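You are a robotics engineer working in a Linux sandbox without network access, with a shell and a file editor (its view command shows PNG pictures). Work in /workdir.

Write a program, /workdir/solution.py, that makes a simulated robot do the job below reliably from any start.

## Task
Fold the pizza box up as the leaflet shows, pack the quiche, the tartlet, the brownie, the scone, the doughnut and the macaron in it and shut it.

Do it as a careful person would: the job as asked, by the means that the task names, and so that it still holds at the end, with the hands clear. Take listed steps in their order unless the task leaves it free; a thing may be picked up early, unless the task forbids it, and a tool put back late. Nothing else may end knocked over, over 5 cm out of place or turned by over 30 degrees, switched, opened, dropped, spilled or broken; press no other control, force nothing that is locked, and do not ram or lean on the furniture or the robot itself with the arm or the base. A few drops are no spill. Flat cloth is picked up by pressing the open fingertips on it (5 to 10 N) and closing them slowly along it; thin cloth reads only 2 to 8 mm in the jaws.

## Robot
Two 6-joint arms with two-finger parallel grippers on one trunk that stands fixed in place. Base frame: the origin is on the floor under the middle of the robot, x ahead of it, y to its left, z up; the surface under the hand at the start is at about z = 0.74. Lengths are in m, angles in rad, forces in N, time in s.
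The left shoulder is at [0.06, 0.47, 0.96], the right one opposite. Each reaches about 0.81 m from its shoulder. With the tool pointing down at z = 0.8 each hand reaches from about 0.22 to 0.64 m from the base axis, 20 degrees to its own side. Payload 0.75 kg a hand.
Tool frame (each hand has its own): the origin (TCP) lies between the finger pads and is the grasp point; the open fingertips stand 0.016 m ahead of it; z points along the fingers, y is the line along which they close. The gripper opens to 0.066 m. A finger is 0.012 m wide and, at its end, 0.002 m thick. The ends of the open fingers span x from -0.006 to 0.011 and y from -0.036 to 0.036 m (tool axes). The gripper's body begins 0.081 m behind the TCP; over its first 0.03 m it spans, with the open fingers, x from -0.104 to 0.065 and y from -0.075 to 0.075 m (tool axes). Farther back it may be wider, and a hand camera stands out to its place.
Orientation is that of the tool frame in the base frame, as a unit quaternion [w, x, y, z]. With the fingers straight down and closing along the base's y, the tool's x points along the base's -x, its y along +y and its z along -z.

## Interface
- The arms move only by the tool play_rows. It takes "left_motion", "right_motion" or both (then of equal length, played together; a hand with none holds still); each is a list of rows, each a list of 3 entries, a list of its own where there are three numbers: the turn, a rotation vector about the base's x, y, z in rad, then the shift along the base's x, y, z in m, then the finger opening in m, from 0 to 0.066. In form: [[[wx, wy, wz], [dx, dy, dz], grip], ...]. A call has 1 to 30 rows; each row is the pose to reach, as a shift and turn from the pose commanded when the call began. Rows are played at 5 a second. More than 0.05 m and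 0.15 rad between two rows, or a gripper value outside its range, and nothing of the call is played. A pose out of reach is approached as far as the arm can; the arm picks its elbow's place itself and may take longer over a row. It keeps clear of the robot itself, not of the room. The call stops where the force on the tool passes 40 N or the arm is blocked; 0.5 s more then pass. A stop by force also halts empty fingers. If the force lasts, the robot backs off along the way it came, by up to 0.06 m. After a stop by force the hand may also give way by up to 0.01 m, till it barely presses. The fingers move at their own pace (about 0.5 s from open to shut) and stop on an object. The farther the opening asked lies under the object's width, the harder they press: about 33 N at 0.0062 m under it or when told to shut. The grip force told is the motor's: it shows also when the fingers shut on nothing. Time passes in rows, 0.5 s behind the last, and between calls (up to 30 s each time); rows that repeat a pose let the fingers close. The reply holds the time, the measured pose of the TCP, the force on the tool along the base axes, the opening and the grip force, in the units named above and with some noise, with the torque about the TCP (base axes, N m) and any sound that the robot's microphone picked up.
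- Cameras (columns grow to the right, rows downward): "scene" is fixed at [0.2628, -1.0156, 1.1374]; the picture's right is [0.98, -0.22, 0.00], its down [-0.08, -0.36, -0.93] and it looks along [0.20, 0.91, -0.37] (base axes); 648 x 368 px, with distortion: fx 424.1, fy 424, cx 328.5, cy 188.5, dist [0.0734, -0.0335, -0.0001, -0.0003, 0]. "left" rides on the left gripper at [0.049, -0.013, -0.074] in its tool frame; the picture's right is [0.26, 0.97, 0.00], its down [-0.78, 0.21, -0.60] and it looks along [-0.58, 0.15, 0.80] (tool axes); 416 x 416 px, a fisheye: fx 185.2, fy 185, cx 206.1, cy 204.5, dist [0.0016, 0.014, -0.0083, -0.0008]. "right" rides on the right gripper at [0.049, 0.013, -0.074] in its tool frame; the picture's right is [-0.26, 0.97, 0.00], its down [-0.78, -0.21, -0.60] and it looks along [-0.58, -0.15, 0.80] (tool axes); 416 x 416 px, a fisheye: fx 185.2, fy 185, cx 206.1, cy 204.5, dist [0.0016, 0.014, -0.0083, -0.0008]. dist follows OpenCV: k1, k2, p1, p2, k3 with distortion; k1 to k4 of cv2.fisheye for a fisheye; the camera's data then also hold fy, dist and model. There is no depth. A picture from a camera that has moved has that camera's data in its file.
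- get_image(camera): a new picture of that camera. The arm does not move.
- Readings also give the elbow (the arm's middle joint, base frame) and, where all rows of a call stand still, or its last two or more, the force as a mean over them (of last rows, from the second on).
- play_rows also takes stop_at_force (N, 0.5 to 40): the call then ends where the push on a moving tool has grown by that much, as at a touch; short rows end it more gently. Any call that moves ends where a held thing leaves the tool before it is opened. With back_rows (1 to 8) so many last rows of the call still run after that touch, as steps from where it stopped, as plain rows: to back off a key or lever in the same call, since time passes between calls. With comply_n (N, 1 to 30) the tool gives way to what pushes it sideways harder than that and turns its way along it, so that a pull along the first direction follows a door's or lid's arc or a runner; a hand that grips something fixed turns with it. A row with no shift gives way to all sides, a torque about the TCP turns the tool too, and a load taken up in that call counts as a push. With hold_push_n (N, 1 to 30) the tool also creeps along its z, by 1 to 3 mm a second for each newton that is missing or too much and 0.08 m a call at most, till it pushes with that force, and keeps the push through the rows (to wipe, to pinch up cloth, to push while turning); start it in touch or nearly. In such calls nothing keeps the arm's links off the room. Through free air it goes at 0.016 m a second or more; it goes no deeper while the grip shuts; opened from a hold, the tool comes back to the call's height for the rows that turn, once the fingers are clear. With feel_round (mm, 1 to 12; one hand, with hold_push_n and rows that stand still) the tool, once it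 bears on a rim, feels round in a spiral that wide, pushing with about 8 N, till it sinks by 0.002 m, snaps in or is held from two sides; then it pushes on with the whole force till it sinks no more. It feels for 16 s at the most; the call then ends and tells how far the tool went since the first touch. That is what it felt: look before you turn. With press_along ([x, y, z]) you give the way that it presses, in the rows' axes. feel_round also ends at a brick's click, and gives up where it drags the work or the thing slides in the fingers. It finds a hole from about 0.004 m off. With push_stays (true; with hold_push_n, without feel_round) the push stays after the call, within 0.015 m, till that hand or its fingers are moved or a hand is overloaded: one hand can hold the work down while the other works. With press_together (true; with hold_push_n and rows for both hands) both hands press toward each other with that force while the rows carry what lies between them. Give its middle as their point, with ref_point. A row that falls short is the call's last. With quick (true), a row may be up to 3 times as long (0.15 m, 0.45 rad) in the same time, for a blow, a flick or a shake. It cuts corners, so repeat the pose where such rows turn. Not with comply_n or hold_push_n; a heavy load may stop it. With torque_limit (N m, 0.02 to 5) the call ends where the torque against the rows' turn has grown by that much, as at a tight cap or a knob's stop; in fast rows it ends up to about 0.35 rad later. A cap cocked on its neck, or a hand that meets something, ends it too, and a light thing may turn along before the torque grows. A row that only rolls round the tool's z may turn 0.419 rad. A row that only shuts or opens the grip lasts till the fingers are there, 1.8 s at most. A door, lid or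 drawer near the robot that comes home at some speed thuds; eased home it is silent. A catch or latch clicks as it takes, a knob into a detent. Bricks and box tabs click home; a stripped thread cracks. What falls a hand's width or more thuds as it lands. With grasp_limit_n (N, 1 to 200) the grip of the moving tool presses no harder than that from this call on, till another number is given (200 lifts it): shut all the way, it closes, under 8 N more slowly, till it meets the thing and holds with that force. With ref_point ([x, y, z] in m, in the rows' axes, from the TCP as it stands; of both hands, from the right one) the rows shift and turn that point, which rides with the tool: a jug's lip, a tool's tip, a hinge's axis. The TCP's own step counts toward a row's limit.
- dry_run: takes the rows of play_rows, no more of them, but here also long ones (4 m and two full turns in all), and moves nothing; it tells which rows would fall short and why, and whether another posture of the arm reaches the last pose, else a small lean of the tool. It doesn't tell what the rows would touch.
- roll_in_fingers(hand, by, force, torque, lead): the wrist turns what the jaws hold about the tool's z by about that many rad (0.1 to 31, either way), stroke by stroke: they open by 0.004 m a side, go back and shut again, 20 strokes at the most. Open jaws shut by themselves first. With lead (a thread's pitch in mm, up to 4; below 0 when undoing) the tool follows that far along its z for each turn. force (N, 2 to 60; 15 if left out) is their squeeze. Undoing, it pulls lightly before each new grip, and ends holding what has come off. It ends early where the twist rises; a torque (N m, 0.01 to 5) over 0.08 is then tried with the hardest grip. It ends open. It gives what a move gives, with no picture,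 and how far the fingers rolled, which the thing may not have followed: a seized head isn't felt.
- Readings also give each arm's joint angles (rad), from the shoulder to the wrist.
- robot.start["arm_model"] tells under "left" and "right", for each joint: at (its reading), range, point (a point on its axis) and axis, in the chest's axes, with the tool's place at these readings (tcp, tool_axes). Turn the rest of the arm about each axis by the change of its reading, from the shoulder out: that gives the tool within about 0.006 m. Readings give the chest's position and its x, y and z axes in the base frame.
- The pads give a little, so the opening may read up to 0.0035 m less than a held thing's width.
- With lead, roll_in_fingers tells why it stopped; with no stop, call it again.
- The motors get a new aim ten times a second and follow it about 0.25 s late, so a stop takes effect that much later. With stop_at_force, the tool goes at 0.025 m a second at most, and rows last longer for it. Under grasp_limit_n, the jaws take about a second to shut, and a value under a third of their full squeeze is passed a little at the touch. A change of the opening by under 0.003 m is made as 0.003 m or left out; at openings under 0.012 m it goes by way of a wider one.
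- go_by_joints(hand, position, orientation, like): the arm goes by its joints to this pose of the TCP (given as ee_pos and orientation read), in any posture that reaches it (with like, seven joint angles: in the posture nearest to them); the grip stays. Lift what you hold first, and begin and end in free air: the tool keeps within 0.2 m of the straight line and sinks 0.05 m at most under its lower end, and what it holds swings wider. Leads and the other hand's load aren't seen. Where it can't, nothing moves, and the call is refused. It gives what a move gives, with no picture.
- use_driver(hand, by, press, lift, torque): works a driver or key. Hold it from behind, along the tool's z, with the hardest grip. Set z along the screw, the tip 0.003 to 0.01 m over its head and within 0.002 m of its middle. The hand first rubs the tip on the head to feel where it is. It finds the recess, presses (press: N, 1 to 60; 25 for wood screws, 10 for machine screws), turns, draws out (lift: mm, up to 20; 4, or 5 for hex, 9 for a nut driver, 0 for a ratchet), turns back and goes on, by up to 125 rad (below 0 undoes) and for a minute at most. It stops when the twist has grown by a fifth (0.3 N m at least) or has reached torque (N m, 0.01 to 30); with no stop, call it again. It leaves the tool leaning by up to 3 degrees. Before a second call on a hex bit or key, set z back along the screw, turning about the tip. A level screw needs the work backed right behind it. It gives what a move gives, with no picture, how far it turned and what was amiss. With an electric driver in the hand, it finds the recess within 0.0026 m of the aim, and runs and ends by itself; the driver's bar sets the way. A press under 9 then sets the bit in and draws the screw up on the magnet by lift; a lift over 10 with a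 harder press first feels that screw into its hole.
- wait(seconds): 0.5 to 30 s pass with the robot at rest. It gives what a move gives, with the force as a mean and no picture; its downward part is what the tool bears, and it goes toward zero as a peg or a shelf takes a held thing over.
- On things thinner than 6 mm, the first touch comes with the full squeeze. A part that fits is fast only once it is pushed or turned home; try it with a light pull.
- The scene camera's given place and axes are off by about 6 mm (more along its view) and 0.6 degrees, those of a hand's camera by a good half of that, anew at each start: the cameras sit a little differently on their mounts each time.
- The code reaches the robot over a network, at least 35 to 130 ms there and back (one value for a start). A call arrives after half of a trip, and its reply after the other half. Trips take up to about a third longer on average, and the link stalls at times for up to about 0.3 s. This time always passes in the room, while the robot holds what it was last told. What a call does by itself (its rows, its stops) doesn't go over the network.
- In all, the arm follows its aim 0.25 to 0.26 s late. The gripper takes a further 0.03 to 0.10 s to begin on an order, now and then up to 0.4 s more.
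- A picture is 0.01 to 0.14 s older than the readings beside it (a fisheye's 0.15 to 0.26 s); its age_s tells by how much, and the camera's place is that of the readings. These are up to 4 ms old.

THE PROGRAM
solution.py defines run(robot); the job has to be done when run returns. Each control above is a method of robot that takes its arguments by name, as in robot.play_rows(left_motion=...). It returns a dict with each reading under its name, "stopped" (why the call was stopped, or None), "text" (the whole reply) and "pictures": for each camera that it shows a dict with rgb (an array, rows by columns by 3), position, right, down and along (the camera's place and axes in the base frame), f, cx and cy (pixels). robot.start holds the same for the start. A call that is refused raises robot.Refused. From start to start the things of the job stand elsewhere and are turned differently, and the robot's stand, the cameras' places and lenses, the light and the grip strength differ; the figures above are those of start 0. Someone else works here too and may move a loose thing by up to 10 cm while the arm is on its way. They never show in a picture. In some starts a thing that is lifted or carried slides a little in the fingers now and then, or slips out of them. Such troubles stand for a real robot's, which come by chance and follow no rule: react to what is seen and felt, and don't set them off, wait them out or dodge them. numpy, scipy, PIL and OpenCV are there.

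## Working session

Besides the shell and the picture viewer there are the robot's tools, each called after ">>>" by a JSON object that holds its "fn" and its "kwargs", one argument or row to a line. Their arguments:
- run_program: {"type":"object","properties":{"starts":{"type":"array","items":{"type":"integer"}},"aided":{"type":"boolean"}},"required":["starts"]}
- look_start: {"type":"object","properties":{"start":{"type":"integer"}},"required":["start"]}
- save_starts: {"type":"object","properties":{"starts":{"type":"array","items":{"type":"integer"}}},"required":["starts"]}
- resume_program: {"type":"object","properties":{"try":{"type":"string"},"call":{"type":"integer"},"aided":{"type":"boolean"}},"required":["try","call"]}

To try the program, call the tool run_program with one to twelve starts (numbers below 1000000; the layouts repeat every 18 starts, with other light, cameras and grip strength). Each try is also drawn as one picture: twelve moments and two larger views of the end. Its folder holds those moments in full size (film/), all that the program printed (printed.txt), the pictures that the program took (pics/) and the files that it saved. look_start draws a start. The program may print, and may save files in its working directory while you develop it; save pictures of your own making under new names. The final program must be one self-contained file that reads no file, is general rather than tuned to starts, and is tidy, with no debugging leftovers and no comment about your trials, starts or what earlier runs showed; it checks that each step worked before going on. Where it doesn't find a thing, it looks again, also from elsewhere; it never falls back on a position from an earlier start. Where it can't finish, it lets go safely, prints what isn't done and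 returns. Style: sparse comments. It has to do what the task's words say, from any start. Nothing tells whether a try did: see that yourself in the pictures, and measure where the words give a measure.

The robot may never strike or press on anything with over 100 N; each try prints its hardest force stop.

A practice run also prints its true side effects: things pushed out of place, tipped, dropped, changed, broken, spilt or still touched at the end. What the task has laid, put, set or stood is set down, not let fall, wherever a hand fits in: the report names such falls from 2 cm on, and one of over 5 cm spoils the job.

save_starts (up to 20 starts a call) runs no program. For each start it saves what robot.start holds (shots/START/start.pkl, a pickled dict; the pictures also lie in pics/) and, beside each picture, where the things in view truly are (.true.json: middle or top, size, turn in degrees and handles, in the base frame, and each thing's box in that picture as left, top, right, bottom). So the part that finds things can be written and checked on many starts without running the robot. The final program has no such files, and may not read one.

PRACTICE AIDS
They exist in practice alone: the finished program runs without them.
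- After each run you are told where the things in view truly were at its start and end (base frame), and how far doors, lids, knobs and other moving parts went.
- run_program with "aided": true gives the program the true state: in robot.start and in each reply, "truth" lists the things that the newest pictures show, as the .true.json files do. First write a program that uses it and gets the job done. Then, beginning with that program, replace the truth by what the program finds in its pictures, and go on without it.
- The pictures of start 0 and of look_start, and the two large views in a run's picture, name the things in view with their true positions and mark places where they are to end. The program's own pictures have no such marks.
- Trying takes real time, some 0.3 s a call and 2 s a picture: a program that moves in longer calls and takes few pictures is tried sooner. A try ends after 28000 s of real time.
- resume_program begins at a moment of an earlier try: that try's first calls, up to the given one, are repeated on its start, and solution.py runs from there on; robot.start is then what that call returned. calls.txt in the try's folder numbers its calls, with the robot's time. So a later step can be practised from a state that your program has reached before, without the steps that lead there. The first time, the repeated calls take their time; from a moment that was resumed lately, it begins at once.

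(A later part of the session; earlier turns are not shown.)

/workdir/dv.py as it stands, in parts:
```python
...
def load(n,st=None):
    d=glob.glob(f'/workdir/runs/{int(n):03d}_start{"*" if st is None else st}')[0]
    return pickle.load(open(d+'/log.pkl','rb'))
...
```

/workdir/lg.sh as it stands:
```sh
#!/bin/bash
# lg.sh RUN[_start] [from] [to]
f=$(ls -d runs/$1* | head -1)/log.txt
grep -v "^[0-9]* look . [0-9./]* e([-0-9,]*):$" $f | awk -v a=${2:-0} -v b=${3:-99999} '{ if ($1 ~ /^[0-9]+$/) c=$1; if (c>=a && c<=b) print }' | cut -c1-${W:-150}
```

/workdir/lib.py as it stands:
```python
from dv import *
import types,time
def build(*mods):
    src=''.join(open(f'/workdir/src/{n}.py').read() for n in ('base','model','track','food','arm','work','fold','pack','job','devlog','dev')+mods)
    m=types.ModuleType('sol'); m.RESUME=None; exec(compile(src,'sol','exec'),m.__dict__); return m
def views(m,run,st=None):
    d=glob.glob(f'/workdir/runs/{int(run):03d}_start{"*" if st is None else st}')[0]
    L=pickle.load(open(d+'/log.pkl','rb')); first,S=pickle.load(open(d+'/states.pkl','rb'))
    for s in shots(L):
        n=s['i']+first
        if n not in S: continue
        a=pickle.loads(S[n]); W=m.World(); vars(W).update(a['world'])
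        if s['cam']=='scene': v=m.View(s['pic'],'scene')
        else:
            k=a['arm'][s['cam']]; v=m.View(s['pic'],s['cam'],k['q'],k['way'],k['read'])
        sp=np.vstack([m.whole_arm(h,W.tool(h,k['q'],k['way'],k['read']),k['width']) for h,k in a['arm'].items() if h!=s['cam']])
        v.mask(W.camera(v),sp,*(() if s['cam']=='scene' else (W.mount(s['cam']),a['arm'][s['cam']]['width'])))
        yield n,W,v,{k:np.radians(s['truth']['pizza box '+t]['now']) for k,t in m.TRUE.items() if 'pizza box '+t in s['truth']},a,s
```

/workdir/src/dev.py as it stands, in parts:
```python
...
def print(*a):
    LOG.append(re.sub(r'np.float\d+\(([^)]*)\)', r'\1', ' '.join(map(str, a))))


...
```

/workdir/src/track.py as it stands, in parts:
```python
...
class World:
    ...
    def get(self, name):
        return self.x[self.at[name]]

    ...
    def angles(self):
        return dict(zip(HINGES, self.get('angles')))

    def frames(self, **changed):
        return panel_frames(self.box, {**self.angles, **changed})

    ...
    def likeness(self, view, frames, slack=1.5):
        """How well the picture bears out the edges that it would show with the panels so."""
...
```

```bash
cd /workdir && cat src/arm.py src/pack.py src/food.py src/devlog.py src/dev.py src/main.py
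```

```text
STIFFNESS = vec(108, 312, 212, 67, 138, 31)
FRICTION = vec(4.5, 11.7, 6.5, 2.8, 3, 4) * 1e-3
SCATTER = vec(1.3, 1.3, 2.2, 3, 3.5, 3.5) * 1e-3
SLACK = vec(1.2, 1.2, 2, 3, 3, 3) * 1e-3
DECK = (0.175, 0.84)
OTHER = dict(zip(HANDS, HANDS[::-1]))


class Trouble(Exception):
    """A step went wrong and may be tried again."""


def sag(hand, q):
    T, on, axes = chain(hand, q)
    return (np.cross(T[:3, 3] - 0.1 * T[:3, 2] - on, EZ) * axes).sum(1) * vec(0, .044, .04, .09, .06, 0)


def held(R, point, local=TIP):
    """The tool pose with these axes that has the tool's point `local` at `point`."""
    return frame(R, point - R @ local)


def raised(T, height):
    return frame(T[:3, :3], T[:3, 3] + height * EZ)


def line(A, B, step=0.03, turn=0.1):
    n = int(max(np.linalg.norm(B[:3, 3] - A[:3, 3]) / step, np.linalg.norm(logr(B[:3, :3] @ A[:3, :3].T)) / turn)) + 1
    return [blend(A, B, k / n) for k in range(1, n + 1)]


def through(poses, step=0.03, turn=0.1):
    return [T for A, B in zip(poses, poses[1:]) for T in line(A, B, step, turn)]


def backed(T, distance):
    return T @ frame(p=(0, 0, -distance))


def wrench(T, force, at=TIP):
    return np.r_[force, np.cross(T[:3, :3] @ at, force)]


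def strain(hand, poses):
    """How awkward the worst stretch of this path is; over 1 it can't be played."""
    worst, q = 0, None
    for T in poses[:1] + through(poses, 0.06, 0.25):
        last, q = q, ik(hand, T, q)
        worst = max(worst, (stretch(hand, T) - 0.53) / 0.06, (0.4 - np.minimum(q - Q_LOW, Q_HIGH - q).min()) / 0.3,
                    (0.45 - q[4]) / 0.4, 0 if last is None else (np.abs(q - last).max() - 0.3) / 0.5)
    return worst


FINGER = np.array([(.003, .003, .008, .006), (.002, .006, -.007, .010), (0, .009, -.025, .015), (0, .012, -.048, .022)])
PALM = np.array([(.05, 0, -.08, .025), (-.045, 0, -.125, .025), (-.083, 0, -.115, .03), (0, 0, -.13, .036), (0, 0, -.17, .04),
                 (0, 0, -.21, .04), (.005, .02, -.095, .026), (.005, -.02, -.095, .026)])


def balls(hand, T, width):
    """Spheres that stand for the hand and forearm, from the fingertips back."""
    fingers = [(x, s * (width / 2 + y), z, r) for x, y, z, r in FINGER for s in (-1, 1)]
    tool = np.vstack([fingers, [(.005, s * max(.04, width / 2 + .021), -.092, .022) for s in (-1, 1)], PALM])
    on = chain(hand, ik(hand, T))[1]
    return np.vstack([np.c_[apply(T, tool[:, :3]), tool[:, 3]], np.c_[np.linspace(on[3], on[2], 6)[1:], np.full(5, .04)]])


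def gap(a, b):
    return (np.linalg.norm(a[:, None, :3] - b[:, :3], axis=2) - a[:, None, 3] - b[:, 3]).min()


def slab_gap(spheres, T, shape):
    """The least distance from spheres to a flat convex outline in the frame T."""
    p = apply(inv(T), spheres[:, :3])
    return (np.hypot(beyond(p, shape).clip(0), p[:, 2]) - spheres[:, 3]).min()


def whole_arm(hand, T, width):
    on = chain(hand, ik(hand, T))[1]
    return np.vstack([balls(hand, T, width), np.c_[np.linspace(on[2], on[0] - 0.1 * EZ, 9), np.full(9, .05)]])


class Arm:
    """Turns true tool poses into commands, allowing for sag, friction, play and the force to be put on."""

    def __init__(self, hand, world, reply):
        self.hand, self.world = hand, world
        self.way, self.grip, self.extra = np.zeros(6), OPEN, np.zeros(6)
        self.lag = np.c_[np.zeros(6), FRICTION]
        self.doubt = np.array([np.diag([0.004**2, (0.25 * f)**2]) for f in FRICTION])
        self.take(reply)
        self.relax()
        self.resync()

    def take(self, reply):
        self.read = tool_frame(reply, self.hand)
        self.q = joints(reply, self.hand)
        if stretch(self.hand, self.read) < 0.59 and abs(self.q[4]) > 0.3:
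            self.q = ik(self.hand, self.read, self.q)
        self.width = reply[self.hand + '_grip_width']
        self.squeeze = reply[self.hand + '_finger_force']
        self.force = np.array(reply.get(self.hand + '_mean force', reply[self.hand + '_wrist_force']))

    def relax(self):
        self.command = fk(self.hand, self.q + 0.9 * sag(self.hand, self.q))

    def resync(self):
        self.goal, self.wanted, self.load, self.extra = self.pose, self.q.copy(), np.zeros(6), np.zeros(6)
        self.doubt[:, 0, 0] += 0.006**2

    @property
    def pose(self):
        return self.world.tool(self.hand, self.q, self.way, self.read)

    def plan(self, poses, loads):
        """For each pose: the command, and what the joints should then read."""
        rows, way = [], self.way
        wanted = self.wanted if self.load.any() or self.extra.any() else self.q
        active = np.full(6, self.extra.any())
        for T, load in zip(poses, loads):
            q = ik(self.hand, T, wanted)
            step = q - self.world.error(self.hand, q, way) - wanted
            moves = (step * way > 0) & (active | (np.abs(step) > SLACK / 2)) | (np.abs(step) > SLACK * np.where(active, 0.5, 1.5))
            way, active = np.where(moves, np.sign(step), way), active | moves
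            wanted = np.where(moves, q - self.world.error(self.hand, q, way), wanted)
            push = jacobian(self.hand, q).T @ load / STIFFNESS
            aimed = wanted + sag(self.hand, wanted) + self.lag[:, 0] + self.lag[:, 1] * np.where(active, way, np.clip(2 * push / FRICTION, -0.7, 0.7)) + push + self.extra
            rows.append((fk(self.hand, aimed), way, wanted, T, load))
        return rows

    def learn(self, before):
        """After a move through free air: how far each joint rests behind its command."""
        behind = ik(self.hand, self.command, self.q) - self.q - sag(self.hand, self.q)
        self.doubt[:, 0, 0] += min(0.005 * np.linalg.norm(self.q - before), 0.004)**2
        for j in np.flatnonzero(np.abs(self.q - before) > 0.004):
            h = vec(1, self.way[j])
            spread = h @ self.doubt[j] @ h + SCATTER[j]**2
            gain = self.doubt[j] @ h / spread
            self.lag[j] += gain * np.clip(behind[j] - h @ self.lag[j], -3 * spread**0.5, 3 * spread**0.5)
            self.doubt[j] -= np.outer(gain, h @ self.doubt[j])


class Body:
    def __init__(self, robot):
        self.robot, self.world = robot, World()
        self.arm = {h: Arm(h, self.world, robot.start) for h in HANDS}
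        self.sounds, self.fixtures = [], []

    def take(self, reply):
        for arm in self.arm.values():
            arm.take(reply)
        self.sounds += [str(v) for k, v in reply.items() if 'sound' in k or 'hear' in k]

    def play(self, hand, poses, grips=None, loads=None, free=False, firm=0.0, carrying=False, **options):
        """Move a hand through true poses, with an opening and a push for each or for all."""
        arm, other, n = self.arm[hand], self.arm[OTHER[hand]], len(poses)
        grips = np.broadcast_to(arm.grip if grips is None else grips, n).clip(0, OPEN)
        arm.extra = np.clip(arm.extra + firm * (arm.wanted - arm.q), -0.08, 0.08) if firm else np.zeros(6)
        todo = list(zip(arm.plan(poses, np.broadcast_to(0.0 if loads is None else loads, (n, 6))), grips))
        while todo:
            rows, kept, before = [], other.command, arm.q
            for row, grip in todo:
                rows += [((C, *row[1:]), grip) for C in line(rows[-1][0][0] if rows else arm.command, row[0], 0.048, 0.145)]
            part, todo = rows[:30], rows[30:]
            (_, arm.way, arm.wanted, arm.goal, arm.load), arm.grip = part[-1]
            stop = self.send(hand, [(row[0], grip) for row, grip in part], **options)
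            gave = re.search(r'row (\d+).*left the tool', stop)
            if gave and not carrying:
                todo = rows[min(int(gave[1]), len(part)) - 1:]
                if other.load.any() or other.extra.any():
                    self.send(other.hand, [(C, other.grip) for C in line(other.command, kept, 0.048, 0.145)])
            elif stop:
                for arm in self.arm.values():
                    arm.resync()
                raise Trouble(stop)
        if free:
            arm.learn(before)

    def send(self, hand, rows, **options):
        """Play commanded poses and openings; tells why they were cut short. A stop relaxes both arms."""
        A = self.arm[hand].command
        motion = [[logr(C[:3, :3] @ A[:3, :3].T).tolist(), (C[:3, 3] - A[:3, 3]).tolist(), float(grip)] for C, grip in rows]
        reply = self.robot.play_rows(**{hand + '_motion': motion}, **options)
        self.take(reply)
        self.arm[hand].command = rows[-1][0]
        if reply['stopped']:
            print('  stop', hand, reply['stopped'][8:60])  #dev
            for arm in self.arm.values():
                arm.relax()
        return reply['stopped'] or ''.join(str(v) for k, v in reply.items() if 'out of reach' in k)

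    def move(self, hand, T, grip=None, step=0.03, exact=None, **options):
        """A straight move through free air; with `exact`, the fingertips end within about that of their place."""
        arm = self.arm[hand]
        poses = line(arm.goal, T, step)
        if exact and len(poses) > 1:
            poses.insert(-1, blend(poses[-2], T, 0.75))
        self.play(hand, poses, grip, free=True, **options)
        for _ in range(2 if exact else 0):
            if self.miss(hand) > exact:
                self.play(hand, [T], free=True)

    def miss(self, hand):
        arm = self.arm[hand]
        tips = [TIP + s * arm.width / 2 * EY for s in (-1, 1)]
        return np.linalg.norm(apply(arm.pose, tips) - apply(arm.goal, tips), axis=1).max()

    def room(self, hand, poses, width=OPEN, skip=(), tips=0, frames=None):
        """The least gap to anything, leaving out the panels `skip` and the first `tips` spheres of each finger."""
        spheres = np.vstack([balls(hand, T, w)[2 * tips:] for T, w in zip(poses, np.broadcast_to(width, len(poses)))])
        other, frames = self.arm[OTHER[hand]], frames or self.world.frames()
        x, z, r = spheres[:, 0], spheres[:, 2], spheres[:, 3]
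        gaps = [slab_gap(spheres, frames[n], PANELS[n][3]) for n in NAMES if n not in skip]
        gaps += [(z - r).min() - TABLE, (np.hypot((x - DECK[0]).clip(0), (z - DECK[1]).clip(0)) - r).min()]
        gaps += [gap(spheres, balls(other.hand, other.pose, other.width)) - 0.01]
        return min(gaps + [slab_gap(spheres, T, shape) for T, shape in self.fixtures])

    def cost(self, hand, poses, width=OPEN, margin=0.012, tips=3, **options):
        awkward = strain(hand, poses)
        if awkward > 3:
            return 10 + awkward
        return awkward + 3 * max(0, awkward - 0.9) + max(0, margin - self.room(hand, poses, width, tips=tips, **options)) * 100

    def travel(self, hand, T, grip=None, **options):
        """To T by the safest of a few ways: out of the present place, across by the joints, and in."""
        arm = self.arm[hand]
        width = max(arm.width, grip or 0)

        def ways(X):
            return [[X]] + [[X, raised(X, h)] for h in (0.03, 0.07, 0.12, 0.2)] + \
                   [[X, backed(X, d), raised(backed(X, d), h)] for d in (0.04, 0.09) for h in (0, 0.06, 0.14)]

        def rated(X, w):
            least = min(0.015, self.room(hand, [X], w, tips=1) - 0.002)
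            return [(max(0, strain(hand, P) - max(0.9, strain(hand, [X]))) * 10 + len(through(P)) * 0.01 +
                     max(0, least - self.room(hand, [X] + through(P, 0.015), w, tips=1)) * 300, P) for P in ways(X)]

        def across(A, B):
            return [fk(hand, q) for q in np.linspace(ik(hand, A, arm.q), ik(hand, B), 14)]

        pairs = sorted(((a + b, out, back) for a, out in rated(arm.goal, arm.width) for b, back in rated(T, width)), key=lambda k: k[0])
        best = (np.inf,)
        for base, out, back in pairs:
            if base < best[0]:
                total = base + max(0, 0.03 - self.room(hand, across(out[-1], back[-1]), width)) * 60
                best = min(best, (total, out, back), key=lambda k: k[0])
        _, out, back = best
        if best[0] > 1.2: print('travel cost', hand, round(best[0], 2), len(out), len(back))  #dev
        if len(out) > 1:
            self.play(hand, through(out), free=True)
        try:
            self.jump(hand, back[-1])
        except self.robot.Refused:
            print('refused')  #dev
            self.play(hand, across(out[-1], back[-1]), free=True)
        if len(back) > 2:
            self.move(hand, back[1], grip)
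        self.move(hand, T, grip, **options)

    def jump(self, hand, T):
        """Go by the joints, which also makes the commanded pose known again."""
        arm = self.arm[hand]
        q = ik(hand, T) - self.world.error(hand, ik(hand, T), 0)
        q = q + sag(hand, q)
        C, before = fk(hand, q), arm.q
        x, y, z, w = Rot.from_matrix(C[:3, :3]).as_quat()
        self.take(self.robot.go_by_joints(hand=hand, position=C[:3, 3].tolist(), orientation=[w, x, y, z],
                                          like=np.insert(q, 2, 0).tolist()))
        arm.way = np.where(np.abs(arm.q - before) > 0.01, np.sign(arm.q - before), arm.way)
        arm.command, arm.goal, arm.wanted, arm.load, arm.extra = C, arm.pose, arm.q, np.zeros(6), np.zeros(6)
        arm.learn(before)

    def picture(self, camera):
        return self.view(self.robot.get_image(camera=camera)['pictures'][camera], camera)

    def view(self, cam, camera):
        spheres = np.vstack([whole_arm(h, a.pose, a.width) for h, a in self.arm.items() if h != camera])
        if camera == 'scene':
            return View(cam, camera).mask(camera_frame(cam), spheres)
        arm, mount = self.arm[camera], self.world.mount(camera)
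        return View(cam, camera, arm.q, arm.way, arm.read).mask(arm.pose @ mount, spheres, mount, arm.width)


PACKING = 0.335, 0.352, -0.055, 0.12
PLACES = {name: vec(u, v) for name, (v, u) in zip(PASTRIES, product((-0.058, -0.005, 0.049), (0.036, -0.036)))}
CARRY = TABLE + 0.062


def grasp(point, heading, tilt):
    """The tool round a pastry that stands at `point`, with its fingers pointing down and toward `heading`."""
    out = rz(heading) @ EX
    R = aim(out * np.sin(tilt) - EZ * np.cos(tilt), -out)
    return held(R, point + 0.0115 * EZ, vec(0.003, 0, 0.011))


def carried(T, point):
    return raised(T, CARRY - point[2])


class Packer(Worker):
    """Finding the pastries and setting them in the box with the left hand."""

    def floor(self, point):
        for T, shape, z in ((self.world.box, PANELS['base'][3], TABLE + CARD), (self.board, BOARD, BOARD_TOP)):
            if beyond(apply(inv(T), [point]), shape)[0] < 0:
                return z
        return TABLE

    def sight(self, view, name, near, span):
        """Note where a pastry stands, if this picture shows it within `span` of `near`."""
        self.food.pop(name, None)
        for span in (span, 0.0):
            score, near, turn = find_pastry(view, self.world.camera(view), name, vec(*near[:2], self.floor(near)), span,
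                                            [point for point, _ in self.food.values()])
        spotted(self, name, (score, near, turn))  #dev
        if score > 0.7:
            self.food[name] = near, turn
        return name in self.food

    def find_food(self, names):
        """Look at the board, the box and the table round them, till these pastries are found."""
        board, box = self.board[:3, 3], self.world.box[:3, 3]
        points = [board, box, (board + box) / 2] + [board + 0.13 * rz(a) @ EX for a in (0, 1.57, 3.14)]
        self.park('right')
        for point in points:
            for _, T in self.vantages(['left'], point, 0.21, 0.2)[:1]:
                self.travel('left', T, OPEN)
                view = self.calibrate(self.picture('left'))
                if point is board:
                    self.board = find_board(self.world, [view])
                if point is box:
                    self.study(view)
                names = [name for name in names if not self.sight(view, name, point, 0.12)]
                self.obstruct()
            if not names:
                return
        raise Trouble('not found: ' + ', '.join(names))

    def in_box(self, name):
        return apply(inv(self.world.box), self.food[name][0])[:2]

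    def packed(self, name, slack=0.015):
        if name not in self.food:
            self.find_food([n for n in PASTRIES if n not in self.food])
        return np.linalg.norm(self.in_box(name) - self.place_for(name)) < slack and np.abs(self.in_box(name)).max() < 0.07

    def place_for(self, name):
        """The pastry's place in the box, or the nearest that is free."""
        places = np.array(list(product(np.linspace(-0.036, 0.036, 13), np.linspace(-0.062, 0.052, 39))))
        costs = np.linalg.norm(places - PLACES[name], axis=1)
        for other in set(self.food) - {name}:
            apart = np.linalg.norm((places - self.in_box(other)) * (0.85, 1), axis=1)
            costs += 20 * (PASTRIES[name][0] + PASTRIES[other][0] + 0.003 - apart).clip(0)
        return places[costs.argmin()]

    def pack(self, name):
        arm, wide = self.arm['left'], 2 * PASTRIES[name][0] + 0.009

        def place():
            return apply(self.world.box, (*self.place_for(name), CARD / 2))

        def setting(hand, spin, tilt):
            T = grasp(place(), self.world.get('box')[2] - np.pi / 2 + spin, tilt)
            return [carried(T, place()), raised(T, 0.025), raised(T, 0.001)]

        def taking(hand, heading, tilt):
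            point, turn = self.food[name]
            T = grasp(point, heading + wrap(4 * (turn - heading)) / 4 * (name == 'brownie'), tilt)
            return [carried(T, point), raised(T, 0.025), T]

        self.put(*PACKING)
        self.park('right')
        self.obstruct(name)
        tilts = np.arange(0, 0.76, 0.075)
        to = self.choose(product(['left'], (0, 0.15, 0.3), tilts), setting, lambda hand, spin, tilt: spin + 0.3 * tilt, width=wide, tips=0)
        out = np.arctan2(*(self.food[name][0] - SHOULDER['left'])[1::-1])
        how = self.choose(product(['left'], out + np.arange(-1.2, 1.21, 0.3), tilts), taking,
                          lambda hand, heading, tilt: 0.3 * abs(heading - out) + 8 * (tilt - to[2])**2, tips=0)
        self.travel('left', taking(*how)[0], OPEN)
        point = self.food[name][0]
        if not self.sight(self.calibrate(self.picture('left')), name, point, 0.0) or np.linalg.norm(self.food[name][0] - point) > 0.025:
            raise Trouble('it has moved')
        (above, _, T), point = taking(*how), self.food.pop(name)[0]
        self.move('left', above)
        self.move('left', T, step=0.015, exact=0.002)
        self.play('left', [T] * 9, 0.0, grasp_limit_n=3.5)
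        tell(self, 'gripped', 'left')  #dev
        try:
            self.carry(line(T, above, 0.012) + line(above, setting(*to)[0], 0.025))
            self.look('left')
            self.set_down(*setting(*to)[::2])
        except Trouble:
            for _ in range(3):
                with suppress(Trouble):
                    if arm.grip == 0:
                        self.set_down(above, T)
            raise
        view = self.picture('left')
        self.study(view)
        self.sight(view, name, place(), 0.03)

    def carry(self, poses):
        if self.arm['left'].width > 0.03:
            self.play('left', poses, free=True, carrying=True)
        if self.arm['left'].width <= 0.03:
            raise Trouble('it has slipped from the fingers')

    def set_down(self, above, T):
        arm = self.arm['left']
        self.carry(through([arm.goal, raised(arm.goal, above[2, 3] - arm.goal[2, 3]), above], 0.02))
        self.carry(line(above, T, 0.012) + [T])
        tell(self, 'set', 'left')  #dev
        self.play('left', [T] * 4 + line(T, raised(above, 0.02), 0.015), min(OPEN, arm.width + 0.009), free=True)

    def pack_all(self):
        for name in PASTRIES:
            self.attempt(name, partial(self.packed, name), partial(self.pack, name), 4)


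BOARD = np.array([(.08, -.125), (.08, .125), (-.08, .125), (-.08, -.125)])
BOARD_TOP = TABLE + 0.01
# Colours as (log red/green, log green/blue).
COLOURS = {'grey': (0, 0), 'wood': (.19, .28), 'yellow': (.25, .76), 'orange': (.45, .62), 'dark': (.39, .18),
           'pink': (.42, -.17), 'green': (-.22, .55)}
# Radius, height, the colours of the middle and those of the rim.
PASTRIES = {'quiche': (.025, .019, 'yellow', 'yellow orange'), 'tartlet': (.025, .019, 'dark pink', 'yellow orange'),
            'brownie': (.023, .021, 'dark', 'dark'), 'scone': (.023, .026, 'orange', 'orange yellow'),
            'doughnut': (.026, .022, 'pink dark', 'pink'), 'macaron': (.022, .022, 'green', 'green')}


def find_board(world, views):
    """The board's pose, from the wood that is not the box."""
    clues = []
    for view in views:
        C, box = world.camera(view), np.zeros(GROUND.shape[:2], np.uint8)
        for shape in world.shadows(C[:3, 3], BOARD_TOP, world.get('box')[2]):
            cv2.fillConvexPoly(box, np.round((shape - GROUND[0, 0]) / CELL).astype(np.int32), 1)
        free = cv2.dilate(box, np.ones((5, 5))) == 0
        clues.append((brownness(view, C, BOARD_TOP) * free, lambda turn: [BOARD @ rz(turn)[:2, :2].T]))
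    x, y, turn = match(clues, np.arange(0, np.pi, 0.04), (0.5, 0.25), 0.28)
    return frame(rz(turn), (x, y, BOARD_TOP))


def find_pastry(view, C, name, near, span, taken=()):
    """How sure, where and how turned a pastry is seen that stands within `span` of `near`, away from the places `taken`."""
    radius, height, middle, rim = PASTRIES[name]
    cell = 0.0015
    steps = np.arange(-span - 0.04, span + 0.04, cell)
    grid = np.stack(np.meshgrid(steps, steps), -1) + near[:2]
    rgb, seen = lay(view, C, view.rgb, grid, near[2] + 0.88 * height)
    hue = -np.diff(np.log(rgb + 6), axis=2)
    nearest = np.argmin([np.linalg.norm((hue - c) * (1.4, 1), axis=2) for c in COLOURS.values()], 0)
    for point in taken:
        nearest[np.linalg.norm(grid - point[:2], axis=2) < 0.027] = 0
    x, y = np.meshgrid(*[np.arange(-27, 28) * cell] * 2)
    foot = (C[:2, 3] - near[:2]) * height / max(0.03, C[2, 3] - near[2])

    def share(names, kernel):
        where = np.isin(nearest, [list(COLOURS).index(n) for n in names.split()]) & seen
        met, shown = [cv2.filter2D(k.astype(np.float32), -1, kernel / kernel.sum(), borderType=cv2.BORDER_CONSTANT) for k in (where, seen)]
        return met.clip(0) / shown.clip(0.7)

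    def size(turn, down=0.0):
        a, b = np.tensordot(rz(-turn)[:2, :2], [x - down * foot[0], y - down * foot[1]], 1)
        return np.maximum(np.abs(a) / 0.023, np.abs(b) / 0.02) if name == 'brownie' else np.hypot(a, b) / radius

    def around(turn, low, high):
        return (np.min([size(turn, k) for k in (0, 0.3, 0.6, 0.9)], 0) > low) & (size(turn) < high)

    r, whole = np.hypot(x, y) / radius, middle + ' ' + rim
    score = np.sqrt((1.5 * share(middle, r < 0.55)).clip(0, 1) * share(rim, (r > 0.6) & (r < 0.95)))
    score -= 0.7 * share(whole, around(0, 1.25, 1.6))
    k = np.unravel_index(score.argmax(), score.shape)
    best = (-np.inf,)
    for turn in np.arange(0, np.pi, 0.06) if name == 'brownie' else [0.0]:
        fits = cv2.GaussianBlur(share(whole, size(turn) < 1) - 0.5 * share(whole, around(turn, 1, 1.3)), (0, 0), 1.2)
        fits[np.linalg.norm(grid - grid[k], axis=2) > 0.012] = -1
        best = max(best, (fits.max(), *grid.reshape(-1, 2)[fits.argmax()], turn))
    return score[k], vec(*best[1:3], near[2]), best[3]


import pickle as _pk, base64 as _b64, copy as _cp


class Logged:
    def __init__(self, robot):
        self.r, self.log, self.states, self.first = robot, [], {}, 0
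        self.start, self.Refused = robot.start, robot.Refused
        self.log.append(('start', {}, robot.start, None))
        self.note, self.B = None, None

    def __getattr__(self, name):
        def call(**kw):
            if self.B is not None:
                self.states[self.count] = freeze(self.B)
            r = getattr(self.r, name)(**kw)
            self.log.append((name, kw, r, self.note))
            self.note = None
            return r
        return call

    @property
    def count(self):
        return self.first + len(self.log) - 1

    def save(self):
        if self.B is not None:
            self.states[self.count] = freeze(self.B)
        _pk.dump(self.log, open('log.pkl', 'wb'))
        _pk.dump((self.first, self.states), open('states.pkl', 'wb'))


def freeze(B):
    d = {k: v for k, v in vars(B).items() if k not in ('robot', 'world', 'arm')}
    return _pk.dumps(dict(body=d, world={k: v for k, v in vars(B.world).items() if k != 'debug'},
                          arm={h: {k: v for k, v in vars(a).items() if k != 'world'} for h, a in B.arm.items()}))


def thaw(cls, robot, text):
    first, raw = _pk.loads(_b64.b64decode(text))
    s = _pk.loads(raw)
    B = cls.__new__(cls)
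    s['body'].pop('packed', None)
    vars(B).update(s['body'])
    B.robot, B.world, B.arm = robot, World(), {}
    vars(B.world).update(s['world'])
    for h in HANDS:
        a = B.arm[h] = Arm.__new__(Arm)
        vars(a).update(s['arm'][h])
        a.world = B.world
        vars(a).setdefault('extra', np.zeros(6))
    robot.first = first
    vars(B).setdefault('fixtures', [])
    return B


TRUE = {'side+': 'left side', 'side-': 'right side', 'front ear+': 'left front ear', 'front ear-': 'right front ear',
        'back ear+': 'left back ear', 'back ear-': 'right back ear', 'wing+': 'left lid wing', 'wing-': 'right lid wing',
        'front': 'front wall', 'top': 'wall top', 'inner': 'inner wall', 'back': 'back wall', 'lid': 'lid', 'flap': 'lid flap'}
SHORT = {k: k.replace('front ear', 'fe').replace('back ear', 'be').replace('side', 's').replace('wing', 'w') for k in TRUE}
SEEN, LOG = {}, []
import builtins as _bi


def print(*a):
    LOG.append(re.sub(r'np.float\d+\(([^)]*)\)', r'\1', ' '.join(map(str, a))))


def truth(reply):
    return {t['name']: t for t in reply.get('truth', [])}


def tell(B, label, hand=None, least=1.5):
    reply = B.robot.log[-1][2]
    t = truth(reply)
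    s = f'{B.robot.count} {label}:'
    for k, n in TRUE.items():
        a = t.get('pizza box ' + n)
        if a and abs(a['now'] - SEEN.get(k, 0)) > least:
            s += f" {SHORT[k]}={a['now']:.0f}"
            SEEN[k] = a['now']
    if 'pizza box' in t:
        b = t['pizza box']
        p = vec(*np.multiply(b['centre'], 1e3), wrap(np.radians(b['yaw'] - 180)) * 57.3, b['tilt'])
        if np.abs(p - SEEN.get('box', 0)).max() > 2.5:
            s += " box(%.0f,%.0f,%.0f,%.0f,t%.0f)" % tuple(p)
            SEEN['box'] = p
    for h in ([hand] if isinstance(hand, str) else hand or []):
        a = B.arm[h]
        p = (apply(a.pose, TIP) - apply(a.goal, TIP)) @ B.world.box[:3, :3] * 1e3
        s += f" {h[0]}({p[0]:.0f},{p[1]:.0f},{p[2]:.0f}) w{a.width*1e3:.0f} g{a.squeeze:.0f} F({a.force[0]:.0f},{a.force[1]:.0f},{a.force[2]:.0f})"
    s += ''.join(f' <{k}: {v}>' for k, v in reply.items() if 'hear' in k)
    print(s)


def looked(B, view, tried, settled):
    t, W = truth(B.robot.log[-1][2]), B.world
    s = f'look {view.hand[0]} ' + ' '.join(f'{a:.2f}/{n}' for a, n in tried) + (' LOST' if settled is None else '')
    if 'pizza box' in t:
        b = t['pizza box']
        s += ' e(%.0f,%.0f,%.0f)' % tuple((W.get('box') - [*b['centre'][:2], wrap(np.radians(b['yaw'] - 180))]) * [1e3, 1e3, 57.3])
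    else:
        s += ' at(%.0f,%.0f,%.0f)' % tuple(W.get('box') * [1e3, 1e3, 57.3])
    for k, n in TRUE.items():
        a, est = t.get('pizza box ' + n), np.degrees(W.angles[k])
        if k in B.unsure or a and abs(a['now'] - est) > 5:
            s += f' [{SHORT[k]}~{est:.0f}' + (f' lead {W.leads.get(k, -1):.0f}' if k in B.unsure else '') + (' !' if a and abs(a['now'] - est) > 5 else '') + ']'
    tell(B, s)


def begin(robot, cls):
    B = thaw(cls, robot, RESUME) if RESUME else cls(robot)
    robot.B = B
    return B


def run(robot):
    import traceback, time
    np.set_printoptions(precision=4, suppress=True, linewidth=170)
    robot = Logged(robot)
    t0 = time.process_time()
    try:
        job(robot)
    except Exception:
        print(traceback.format_exc())
    finally:
        robot.save()
        open('log.txt', 'w').write('\n'.join(LOG) + '\n')
        _bi.print(f'{robot.count} calls, cpu {time.process_time() - t0:.0f}', *[k for k in LOG if not k[0].isdigit() and not k.startswith('  chose')][-4:], sep='\n')


def spotted(B, name, found):
    t = truth(B.robot.log[-1][2]).get(name)
    s = f'{B.robot.count} see {name} {found[0]:.2f} ({found[1][0]*1e3:.0f},{found[1][1]*1e3:.0f},{found[1][2]*1e3:.0f})'
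    if t:
        s += ' e(%.0f,%.0f) z%.0f tilt%.0f' % (*((found[1] - t['centre'])[:2] * 1e3), t['centre'][2] * 1e3, t['tilt'])
        if name == 'brownie':
            s += ' turn e%.0f' % (np.degrees(wrap(4 * (found[2] - np.radians(t['yaw'])))) / 4)
    print(s)


def job(robot):
    B = begin(robot, Job)
    B.work()
```

```bash
cd /workdir && for r in 072_start0 072_start2 072_start7 056; do echo "--- $r"; W=150 ./lg.sh $r 0 200 | grep -E "bend 1[0-9][0-9]|nipped|== " | sed -E 's/ F\([-0-9,]*\)//g' | head -30; done; cat t33.py
```

```text
--- 072_start0
0 == finding the box: box(435,-171,741,-1,t0)
0 == side-:
28 == side-:
46 == side-:
60 == side-:
68 bend 109 r0.56 (w34) a24: s-=111 box(417,-201,741,-1,t0) r(-1,2,-1) w31 g0
69 bend 140 r0.68 (w18) a21: s-=135 r(-4,2,-0) w18 g4
70 bend 143 r0.71 (w17) a20: fe-=-4 be-=-4 r(-6,2,0) w16 g2
71 nipped: s-=140 fe-=-7 be-=-7 box(420,-200,741,-2,t0) r(-6,1,0) w13 g9
74 == side+:
115 == side+:
141 == side+:
170 == side+:
194 == side+:
--- 072_start2
0 == finding the box: box(435,-269,741,-4,t0)
0 == side-:
19 == side-:
28 == side-:
44 == side-:
56 == side-:
66 bend 100 r0.70 (w41) a19: s-=107 r(1,-2,-3) w32 g0
67 bend 132 r0.86 (w21) a16: s-=131 r(-4,-1,-2) w16 g0
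68 bend 143 r0.86 (w14) a16: s-=136 fe-=-4 be-=-4 r(-4,-1,-1) w12 g0
69 nipped: s-=142 fe-=-15 be-=-15 r(-5,-2,-2) w10 g15
72 == side+:
90 == side+:
102 == side+:
122 == side+:
140 == side+:
150 bend 113 r0.46 (w30) a28: s+=113 r(0,-1,-0) w28 g1
151 bend 143 r0.67 (w19) a26: s+=135 r(2,0,2) w18 g3
153 nipped: s+=114 box(349,-226,741,1,t0) r(-5,-6,-5) w10 g0
156 == side+:
171 bend 101 r0.08 (w44) a42: s+=97 r(1,1,-0) w45 g6
172 bend 133 r0.33 (w37) a40: s+=116 box(366,-210,741,0,t0) r(3,0,1) w35 g2
173 bend 143 r0.44 (w31) a41: s+=130 r(3,-1,0) w30 g3
174 nipped: s+=135 fe+=-2 be+=-2 box(360,-212,741,1,t0) r(2,-0,-1) w25 g3
177 == back ear-:
--- 072_start7
0 == finding the box: box(384,-92,741,32,t0)
0 == side-:
35 == side-:
51 == side-:
66 == side-:
74 bend 121 r0.32 (w32) a35: s-=97 r(1,-1,-0) w29 g0
75 bend 143 r0.57 (w24) a36: s-=118 r(2,-1,0) w22 g1
76 nipped: s-=123 r(2,-3,-2) w17 g4
79 == side-:
96 bend 103 r0.07 (w46) a43: s-=91 r(-2,-0,-0) w46 g4
97 bend 135 r0.33 (w37) a43: s-=128 r(-2,-1,0) w37 g5
98 bend 143 r0.42 (w33) a43: s-=135 r(-2,-1,0) w33 g6
99 nipped: s-=138 fe-=-8 be-=-8 r(-6,-1,-1) w26 g5
102 == side+:
124 == side+:
142 == side+:
155 == side+:
165 bend 102 r0.68 (w40) a21: s+=109 r(-2,2,-1) w31 g0
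166 bend 133 r0.82 (w18) a21: s+=136 fe+=-3 be+=-3 r(-0,1,-2) w15 g2
168 bend 143 r0.82 (w15) a22: s+=150 fe+=-38 be+=-38 r(-1,1,-2) w10 g33
169 nipped: s+=154 fe+=-55 be+=-55 box(392,-218,741,-2,t0) r(-4,1,-3) w9 g17
172 == back ear-:
191 == back ear+:
--- 056
0 == side-:
27 == side-:
41 == side-:
57 == side-:
66 bend 107 r0.59 (w36) a23: s-=105 r(-1,0,-0) w33 g0
67 bend 138 r0.68 (w18) a22: s-=129 r(-3,-0,-1) w16 g0
68 bend 143 r0.74 (w17) a21: s-=135 r(-3,-0,-1) w14 g4
69 nipped: fe-=-3 be-=-3 r(-6,-1,-2) w10 g7
73 == side+:
97 == side+:
124 == side+:
139 == side+:
150 bend 131 r0.87 (w21) a19: s+=129 r(1,-3,-3) w18 g0
151 bend 143 r0.87 (w14) a19: s+=137 fe+=-5 be+=-5 r(2,-4,-0) w12 g3
152 nipped: s+=142 fe+=-14 be+=-14 box(370,-214,741,-2,t0) r(-2,-6,-5) w10 g18
156 == back ear-:
from lib import *
import json
m=build()
W=m.World()
def best(states,spots):
    return min(m.strain('left',[m.straddle(W.crease('front',s),c,p,st)[0] for st in states[::2]]) for c in (-1,1) for p in np.arange(-.6,.61,.1) for s in spots)
for name,states,spots in (('raise',m.raising(.1,.15),(0,-.015)),('roll',m.rolling(.9,.7,.35),(-.06,))):
    print(name)
    for x in (.35,.37,.39):
        out=[]
        for y in (-.21,-.19,-.17,-.15,-.13):
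            W.x[W.at['box']]=(x,y,0); out.append('%.1f'%best(states,spots))
        print(x,*out)
for k in range(18):
    t={a['name']:a for f in glob.glob(f'shots/{k}/pics/*.true.json') for a in (lambda j: j if isinstance(j,list) else j['things'])(json.load(open(f)))}
    b=t['pastry board']; T=m.frame(m.rz(np.radians(b['yaw'])),b['centre'])
    class F: board=T
    print(k,*['%.3f'%m.Worker.board_edge(F,x,l) for x,l in ((.39,.16),(.39,.115),(.37,.115),(.35,.115),(.39,.05),(.37,.05))],end=' | ' if k%2==0 else '\n')
```

```bash
cd /workdir && cat > t34.py <<'E'
import sys,glob,pickle,numpy as np
d=glob.glob(f'/workdir/runs/{sys.argv[1]}*')[0]
log=pickle.load(open(d+'/log.pkl','rb')); first=pickle.load(open(d+'/states.pkl','rb'))[0]
for k in range(int(sys.argv[2]),int(sys.argv[3])+1):
    n,kw,r,_=log[k-first]
    s=f'{k} {n} '
    for h in ('left','right'):
        if h+'_motion' in kw:
            s+=h[0]+' '+','.join('%.0f'%(x[2]*1e3) for x in kw[h+'_motion'])+' -> w%.1f g%.0f '%(r[h+'_grip_width']*1e3,r[h+'_finger_force'])
    print(s,{a:b for a,b in kw.items() if 'motion' not in a and a not in('position','orientation','like')},str(r.get('stopped') or '')[:110])
E
python3 t34.py 072_start7 163 171; python3 t34.py 072_start2 66 70;  python3 t34.py 072_start2 150 154
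```

```text
163 play_rows r 66,61,56 -> w57.8 g3  {'grasp_limit_n': 6} 
164 play_rows r 52,51,50,48,47,45 -> w44.8 g0  {'grasp_limit_n': 9} 
165 play_rows r 43,41,39,37,34,32 -> w30.7 g0  {'grasp_limit_n': 20} 
166 play_rows r 36,33,30,25,21,16 -> w14.9 g2  {'grasp_limit_n': 20} 
167 play_rows r 15,14,14,14,13,13 -> w10.9 g33  {'grasp_limit_n': 20} stopped in row 6 (right hand): the held thing left the tool; the commanded pose is now the measured one
168 play_rows r 13 -> w9.9 g33  {'grasp_limit_n': 20} 
169 play_rows r 7,7,7,7 -> w8.8 g17  {} 
170 wait  {'seconds': 10} 
171 play_rows r 12,12,12,20,27,35,43,51,58,66,66,66,66,66,66,66 -> w65.9 g0  {} 
66 play_rows r 43,42,40,38,35,33 -> w31.6 g0  {'grasp_limit_n': 20} 
67 play_rows r 37,34,32,27,23,19 -> w15.7 g0  {'grasp_limit_n': 20} 
68 play_rows r 17,15,14,13,13,12 -> w12.0 g0  {'grasp_limit_n': 20} 
69 play_rows r 6,6,6,6 -> w9.8 g15  {} 
70 wait  {'seconds': 10} 
150 play_rows r 44,41,38,35,31,28 -> w27.9 g1  {'grasp_limit_n': 20} 
151 play_rows r 25,23,22,21,19,17 -> w18.2 g3  {'grasp_limit_n': 20} 
152 play_rows r 11,11,11,11 -> w14.0 g1  {} stopped in row 4 (right hand): the held thing left the tool; the commanded pose is now the measured one
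153 play_rows r 11 -> w9.7 g0  {} 
154 wait  {'seconds': 10} 
```

```bash
cd /workdir && cat lib.py t14.py; W=170 ./lg.sh 072_start7 172 260 | grep -E "look|== " | sed -E 's/ F\([-0-9,]*\)//g' | head -40
```

```text
from dv import *
import types,time
def build(*mods):
    src=''.join(open(f'/workdir/src/{n}.py').read() for n in ('base','model','track','food','arm','work','fold','pack','job','devlog','dev')+mods)
    m=types.ModuleType('sol'); m.RESUME=None; exec(compile(src,'sol','exec'),m.__dict__); return m
def views(m,run,st=None):
    d=glob.glob(f'/workdir/runs/{int(run):03d}_start{"*" if st is None else st}')[0]
    L=pickle.load(open(d+'/log.pkl','rb')); first,S=pickle.load(open(d+'/states.pkl','rb'))
    for s in shots(L):
        n=s['i']+first
        if n not in S: continue
        a=pickle.loads(S[n]); W=m.World(); vars(W).update(a['world'])
        if s['cam']=='scene': v=m.View(s['pic'],'scene')
        else:
            k=a['arm'][s['cam']]; v=m.View(s['pic'],s['cam'],k['q'],k['way'],k['read'])
        sp=np.vstack([m.whole_arm(h,W.tool(h,k['q'],k['way'],k['read']),k['width']) for h,k in a['arm'].items() if h!=s['cam']])
        v.mask(W.camera(v),sp,*(() if s['cam']=='scene' else (W.mount(s['cam']),a['arm'][s['cam']]['width'])))
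        yield n,W,v,{k:np.radians(s['truth']['pizza box '+t]['now']) for k,t in m.TRUE.items() if 'pizza box '+t in s['truth']},a,s
from lib import *
m=build()
ims=[];lab=[]
for arg in sys.argv[1:]:
    run,call=arg.split(':'); run,_,st=run.partition('/')
    for n,W,v,T,a,s in views(m,run,st or None):
        if n==int(call):
            C,(p,pts,uv,nn,g,t,cr,free)=W.marks(v,W.frames(),True)
            im=cv2.resize(np.clip(v.cam['rgb']*1.25,0,255).astype(np.uint8),None,fx=1.5,fy=1.5,interpolation=cv2.INTER_CUBIC).copy()
            e=cv2.Canny(cv2.resize(v.robot*255,None,fx=1.5,fy=1.5),50,100)>0; im[e]=(255,0,0)
            for (x,y),f in zip(uv*1.5+.25,free): cv2.circle(im,(int(x),int(y)),1,(0,255,0) if f else (0,0,255),-1)
            ims.append(im[:520]);lab.append(arg)
sheet(ims,2,labels=lab)
172 look r 0.77/109 e(-5,-1,0) [s+~91 lead 26] [fe+~0 !] [be+~0 !]: s+=92 fe+=-31 be+=-31 box(387,-217,741,-1,t0)
172 == back ear-:
177 look l 0.82/146 e(-4,-1,0) [fe+~0 !]:
184 look r 0.54/150 0.53/144 0.55/162 e(-4,1,-1) [s+~79 !] [fe+~0 !]:
191 look r 0.70/178 e(-6,2,0) [fe+~0 !] [be-~90 lead -1]: s-=83 be-=89
191 == back ear+:
198 look l 0.82/138 e(-4,-1,-1) [s+~82 !] [fe+~0 !]:
205 look r 0.73/83 e(-6,-1,0) [s+~83 !] [fe+~0 !] [be+~0 !]:
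218 look r 0.86/138 e(-2,-2,-1) [s+~86 !] [be+~93 lead 1 !]: s+=92 be+=-1 box(382,-208,742,0,t0)
221 look r 0.71/212 e(-4,1,-1) [be+~83 lead -1 !]:
221 == front ear+:
224 look r 0.53/114 0.90/132 e(-8,0,-0):
229 look r 0.90/194 e(-14,-0,-1) [s+~86 !] [s-~90 !]:
234 look l 0.69/199 e(-12,0,0) [s+~86 !] [s-~89 !] [fe+~0 !]:
239 look r 0.93/113 e(-7,1,-1) [s+~85 !] [s-~89 !] [fe+~0 !] [be+~83 !]:
246 look r 0.91/224 e(-7,2,-0) [fe+~97 lead 1 !] [be+~83 !]: fe+=-20
251 look r 0.87/141 e(-5,1,-1) [fe+~83 lead 3 !]:
254 look r 0.91/144 e(-9,2,-1) [fe+~83 lead 3 !] [be+~83 !]:
254 == front ear-:
259 look l 0.84/146 e(-7,0,-1) [fe+~83 !]:
```

```bash
cd /workdir && cat > t35.py <<'E'
from lib import *
m=build()
A=np.arange(-1.1,1.95,0.06)
for arg in sys.argv[1:]:
    run,_,st=arg.partition('/')
    prev={}
    for n,W,v,T,a,s in views(m,run,st or None):
        for e in m.EARS:
            est=W.angles[e]
            if est>1 and prev.get(e,(0,0))[0]<1: prev[e]=(est,n)
            if e in prev and n-prev[e][1]<14:
                L=np.array([W.likeness(v,W.frames(**{e:x})) for x in A])
                o=A<0.7; i=(A>1.2)
                print(arg,n,v.hand[0],e,'true %s'%('%.0f'%np.degrees(T[e]) if e in T else '?'),'out %.1f@%.0f'%(L[o].max()-np.median(L),np.degrees(A[o][L[o].argmax()])),'in %.1f@%.0f'%(L[i].max()-np.median(L),np.degrees(A[i][L[i].argmax()])))
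E
python3 t35.py 72/7 72/2 56 62
```

```text
72/7 191 r back ear- true 89 out 6.7@2 in 8.5@92
72/7 198 l back ear- true 89 out 3.2@-32 in 0.9@74
72/7 218 r back ear+ true -1 out 11.5@-5 in 1.0@92
72/7 221 r back ear+ true -1 out 17.4@-1 in 0.2@81
72/7 224 r back ear+ true ? out 0.0@-63 in 0.8@92
72/7 229 r back ear+ true ? out 0.8@23 in -0.5@78
72/7 246 r front ear+ true -20 out 13.0@-18 in 2.8@99
72/7 251 r front ear+ true -20 out 19.5@-18 in 3.2@81
72/7 254 r front ear+ true -20 out 16.2@-22 in 4.8@85
72/7 259 l front ear+ true -20 out 0.5@6 in 1.4@102
72/7 273 r front ear- true 86 out 2.7@-15 in 12.1@88
72/7 277 r front ear- true 86 out 0.0@-63 in 2.9@88
72/7 280 l front ear- true 86 out 1.8@6 in 14.0@81
72/7 285 r front ear- true 86 out 1.4@-63 in 10.0@85
72/2 204 r back ear- true 90 out 4.7@-1 in 9.8@92
72/2 211 l back ear- true 90 out 3.7@-36 in 1.1@109
72/2 217 r back ear- true ? out 0.8@19 in 7.5@92
72/2 224 r back ear+ true 90 out 3.2@37 in 11.5@92
72/2 231 l back ear+ true ? out 0.0@-63 in 0.0@71
72/2 236 r back ear+ true ? out 1.1@16 in 2.7@85
72/2 244 r front ear+ true 89 out 5.2@37 in 10.0@81
72/2 249 r front ear+ true 89 out 1.5@-25 in 8.5@88
72/2 252 r front ear+ true 89 out 1.7@-18 in 12.8@99
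72/2 257 l front ear+ true 89 out 0.0@-63 in 6.4@81
72/2 269 r front ear- true 90 out 6.8@2 in 8.0@92
72/2 273 r front ear- true 90 out 0.0@-63 in -0.2@92
72/2 276 l front ear- true 90 out 2.1@30 in 10.4@85
72/2 281 r front ear- true 90 out 2.3@-63 in 10.0@88
56 182 r back ear- true 9 out 10.3@6 in 3.7@102
56 187 r back ear- true 6 out 4.9@9 in 1.8@85
56 190 r back ear- true 6 out 11.5@9 in 0.4@95
62 321 r back ear- true 88 out 4.4@6 in 11.9@92
62 321 r back ear+ true ? out 0.5@16 in 11.7@92
62 321 r front ear+ true 88 out 0.7@-53 in 6.1@85
62 321 r front ear- true 88 out 0.0@-63 in 3.2@85
62 324 l back ear- true 88 out 2.1@-5 in 1.1@109
62 324 l back ear+ true 88 out 1.4@33 in 2.7@105
62 324 l front ear+ true 88 out 1.1@-60 in 9.0@78
62 324 l front ear- true 88 out 1.5@-63 in 8.8@78
62 329 r back ear- true 88 out 1.3@-8 in 7.4@92
62 329 r back ear+ true ? out 0.0@-63 in 2.7@92
62 329 r front ear+ true 88 out 0.0@-63 in 0.0@71
62 329 r front ear- true 88 out 1.3@37 in 7.6@92
62 334 r back ear- true 88 out 1.3@-5 in 9.5@92
62 334 r back ear+ true ? out 0.0@16 in 4.5@92
62 334 r front ear+ true 88 out 0.0@-63 in 0.0@71
62 334 r front ear- true 88 out 2.4@37 in 8.0@88
```

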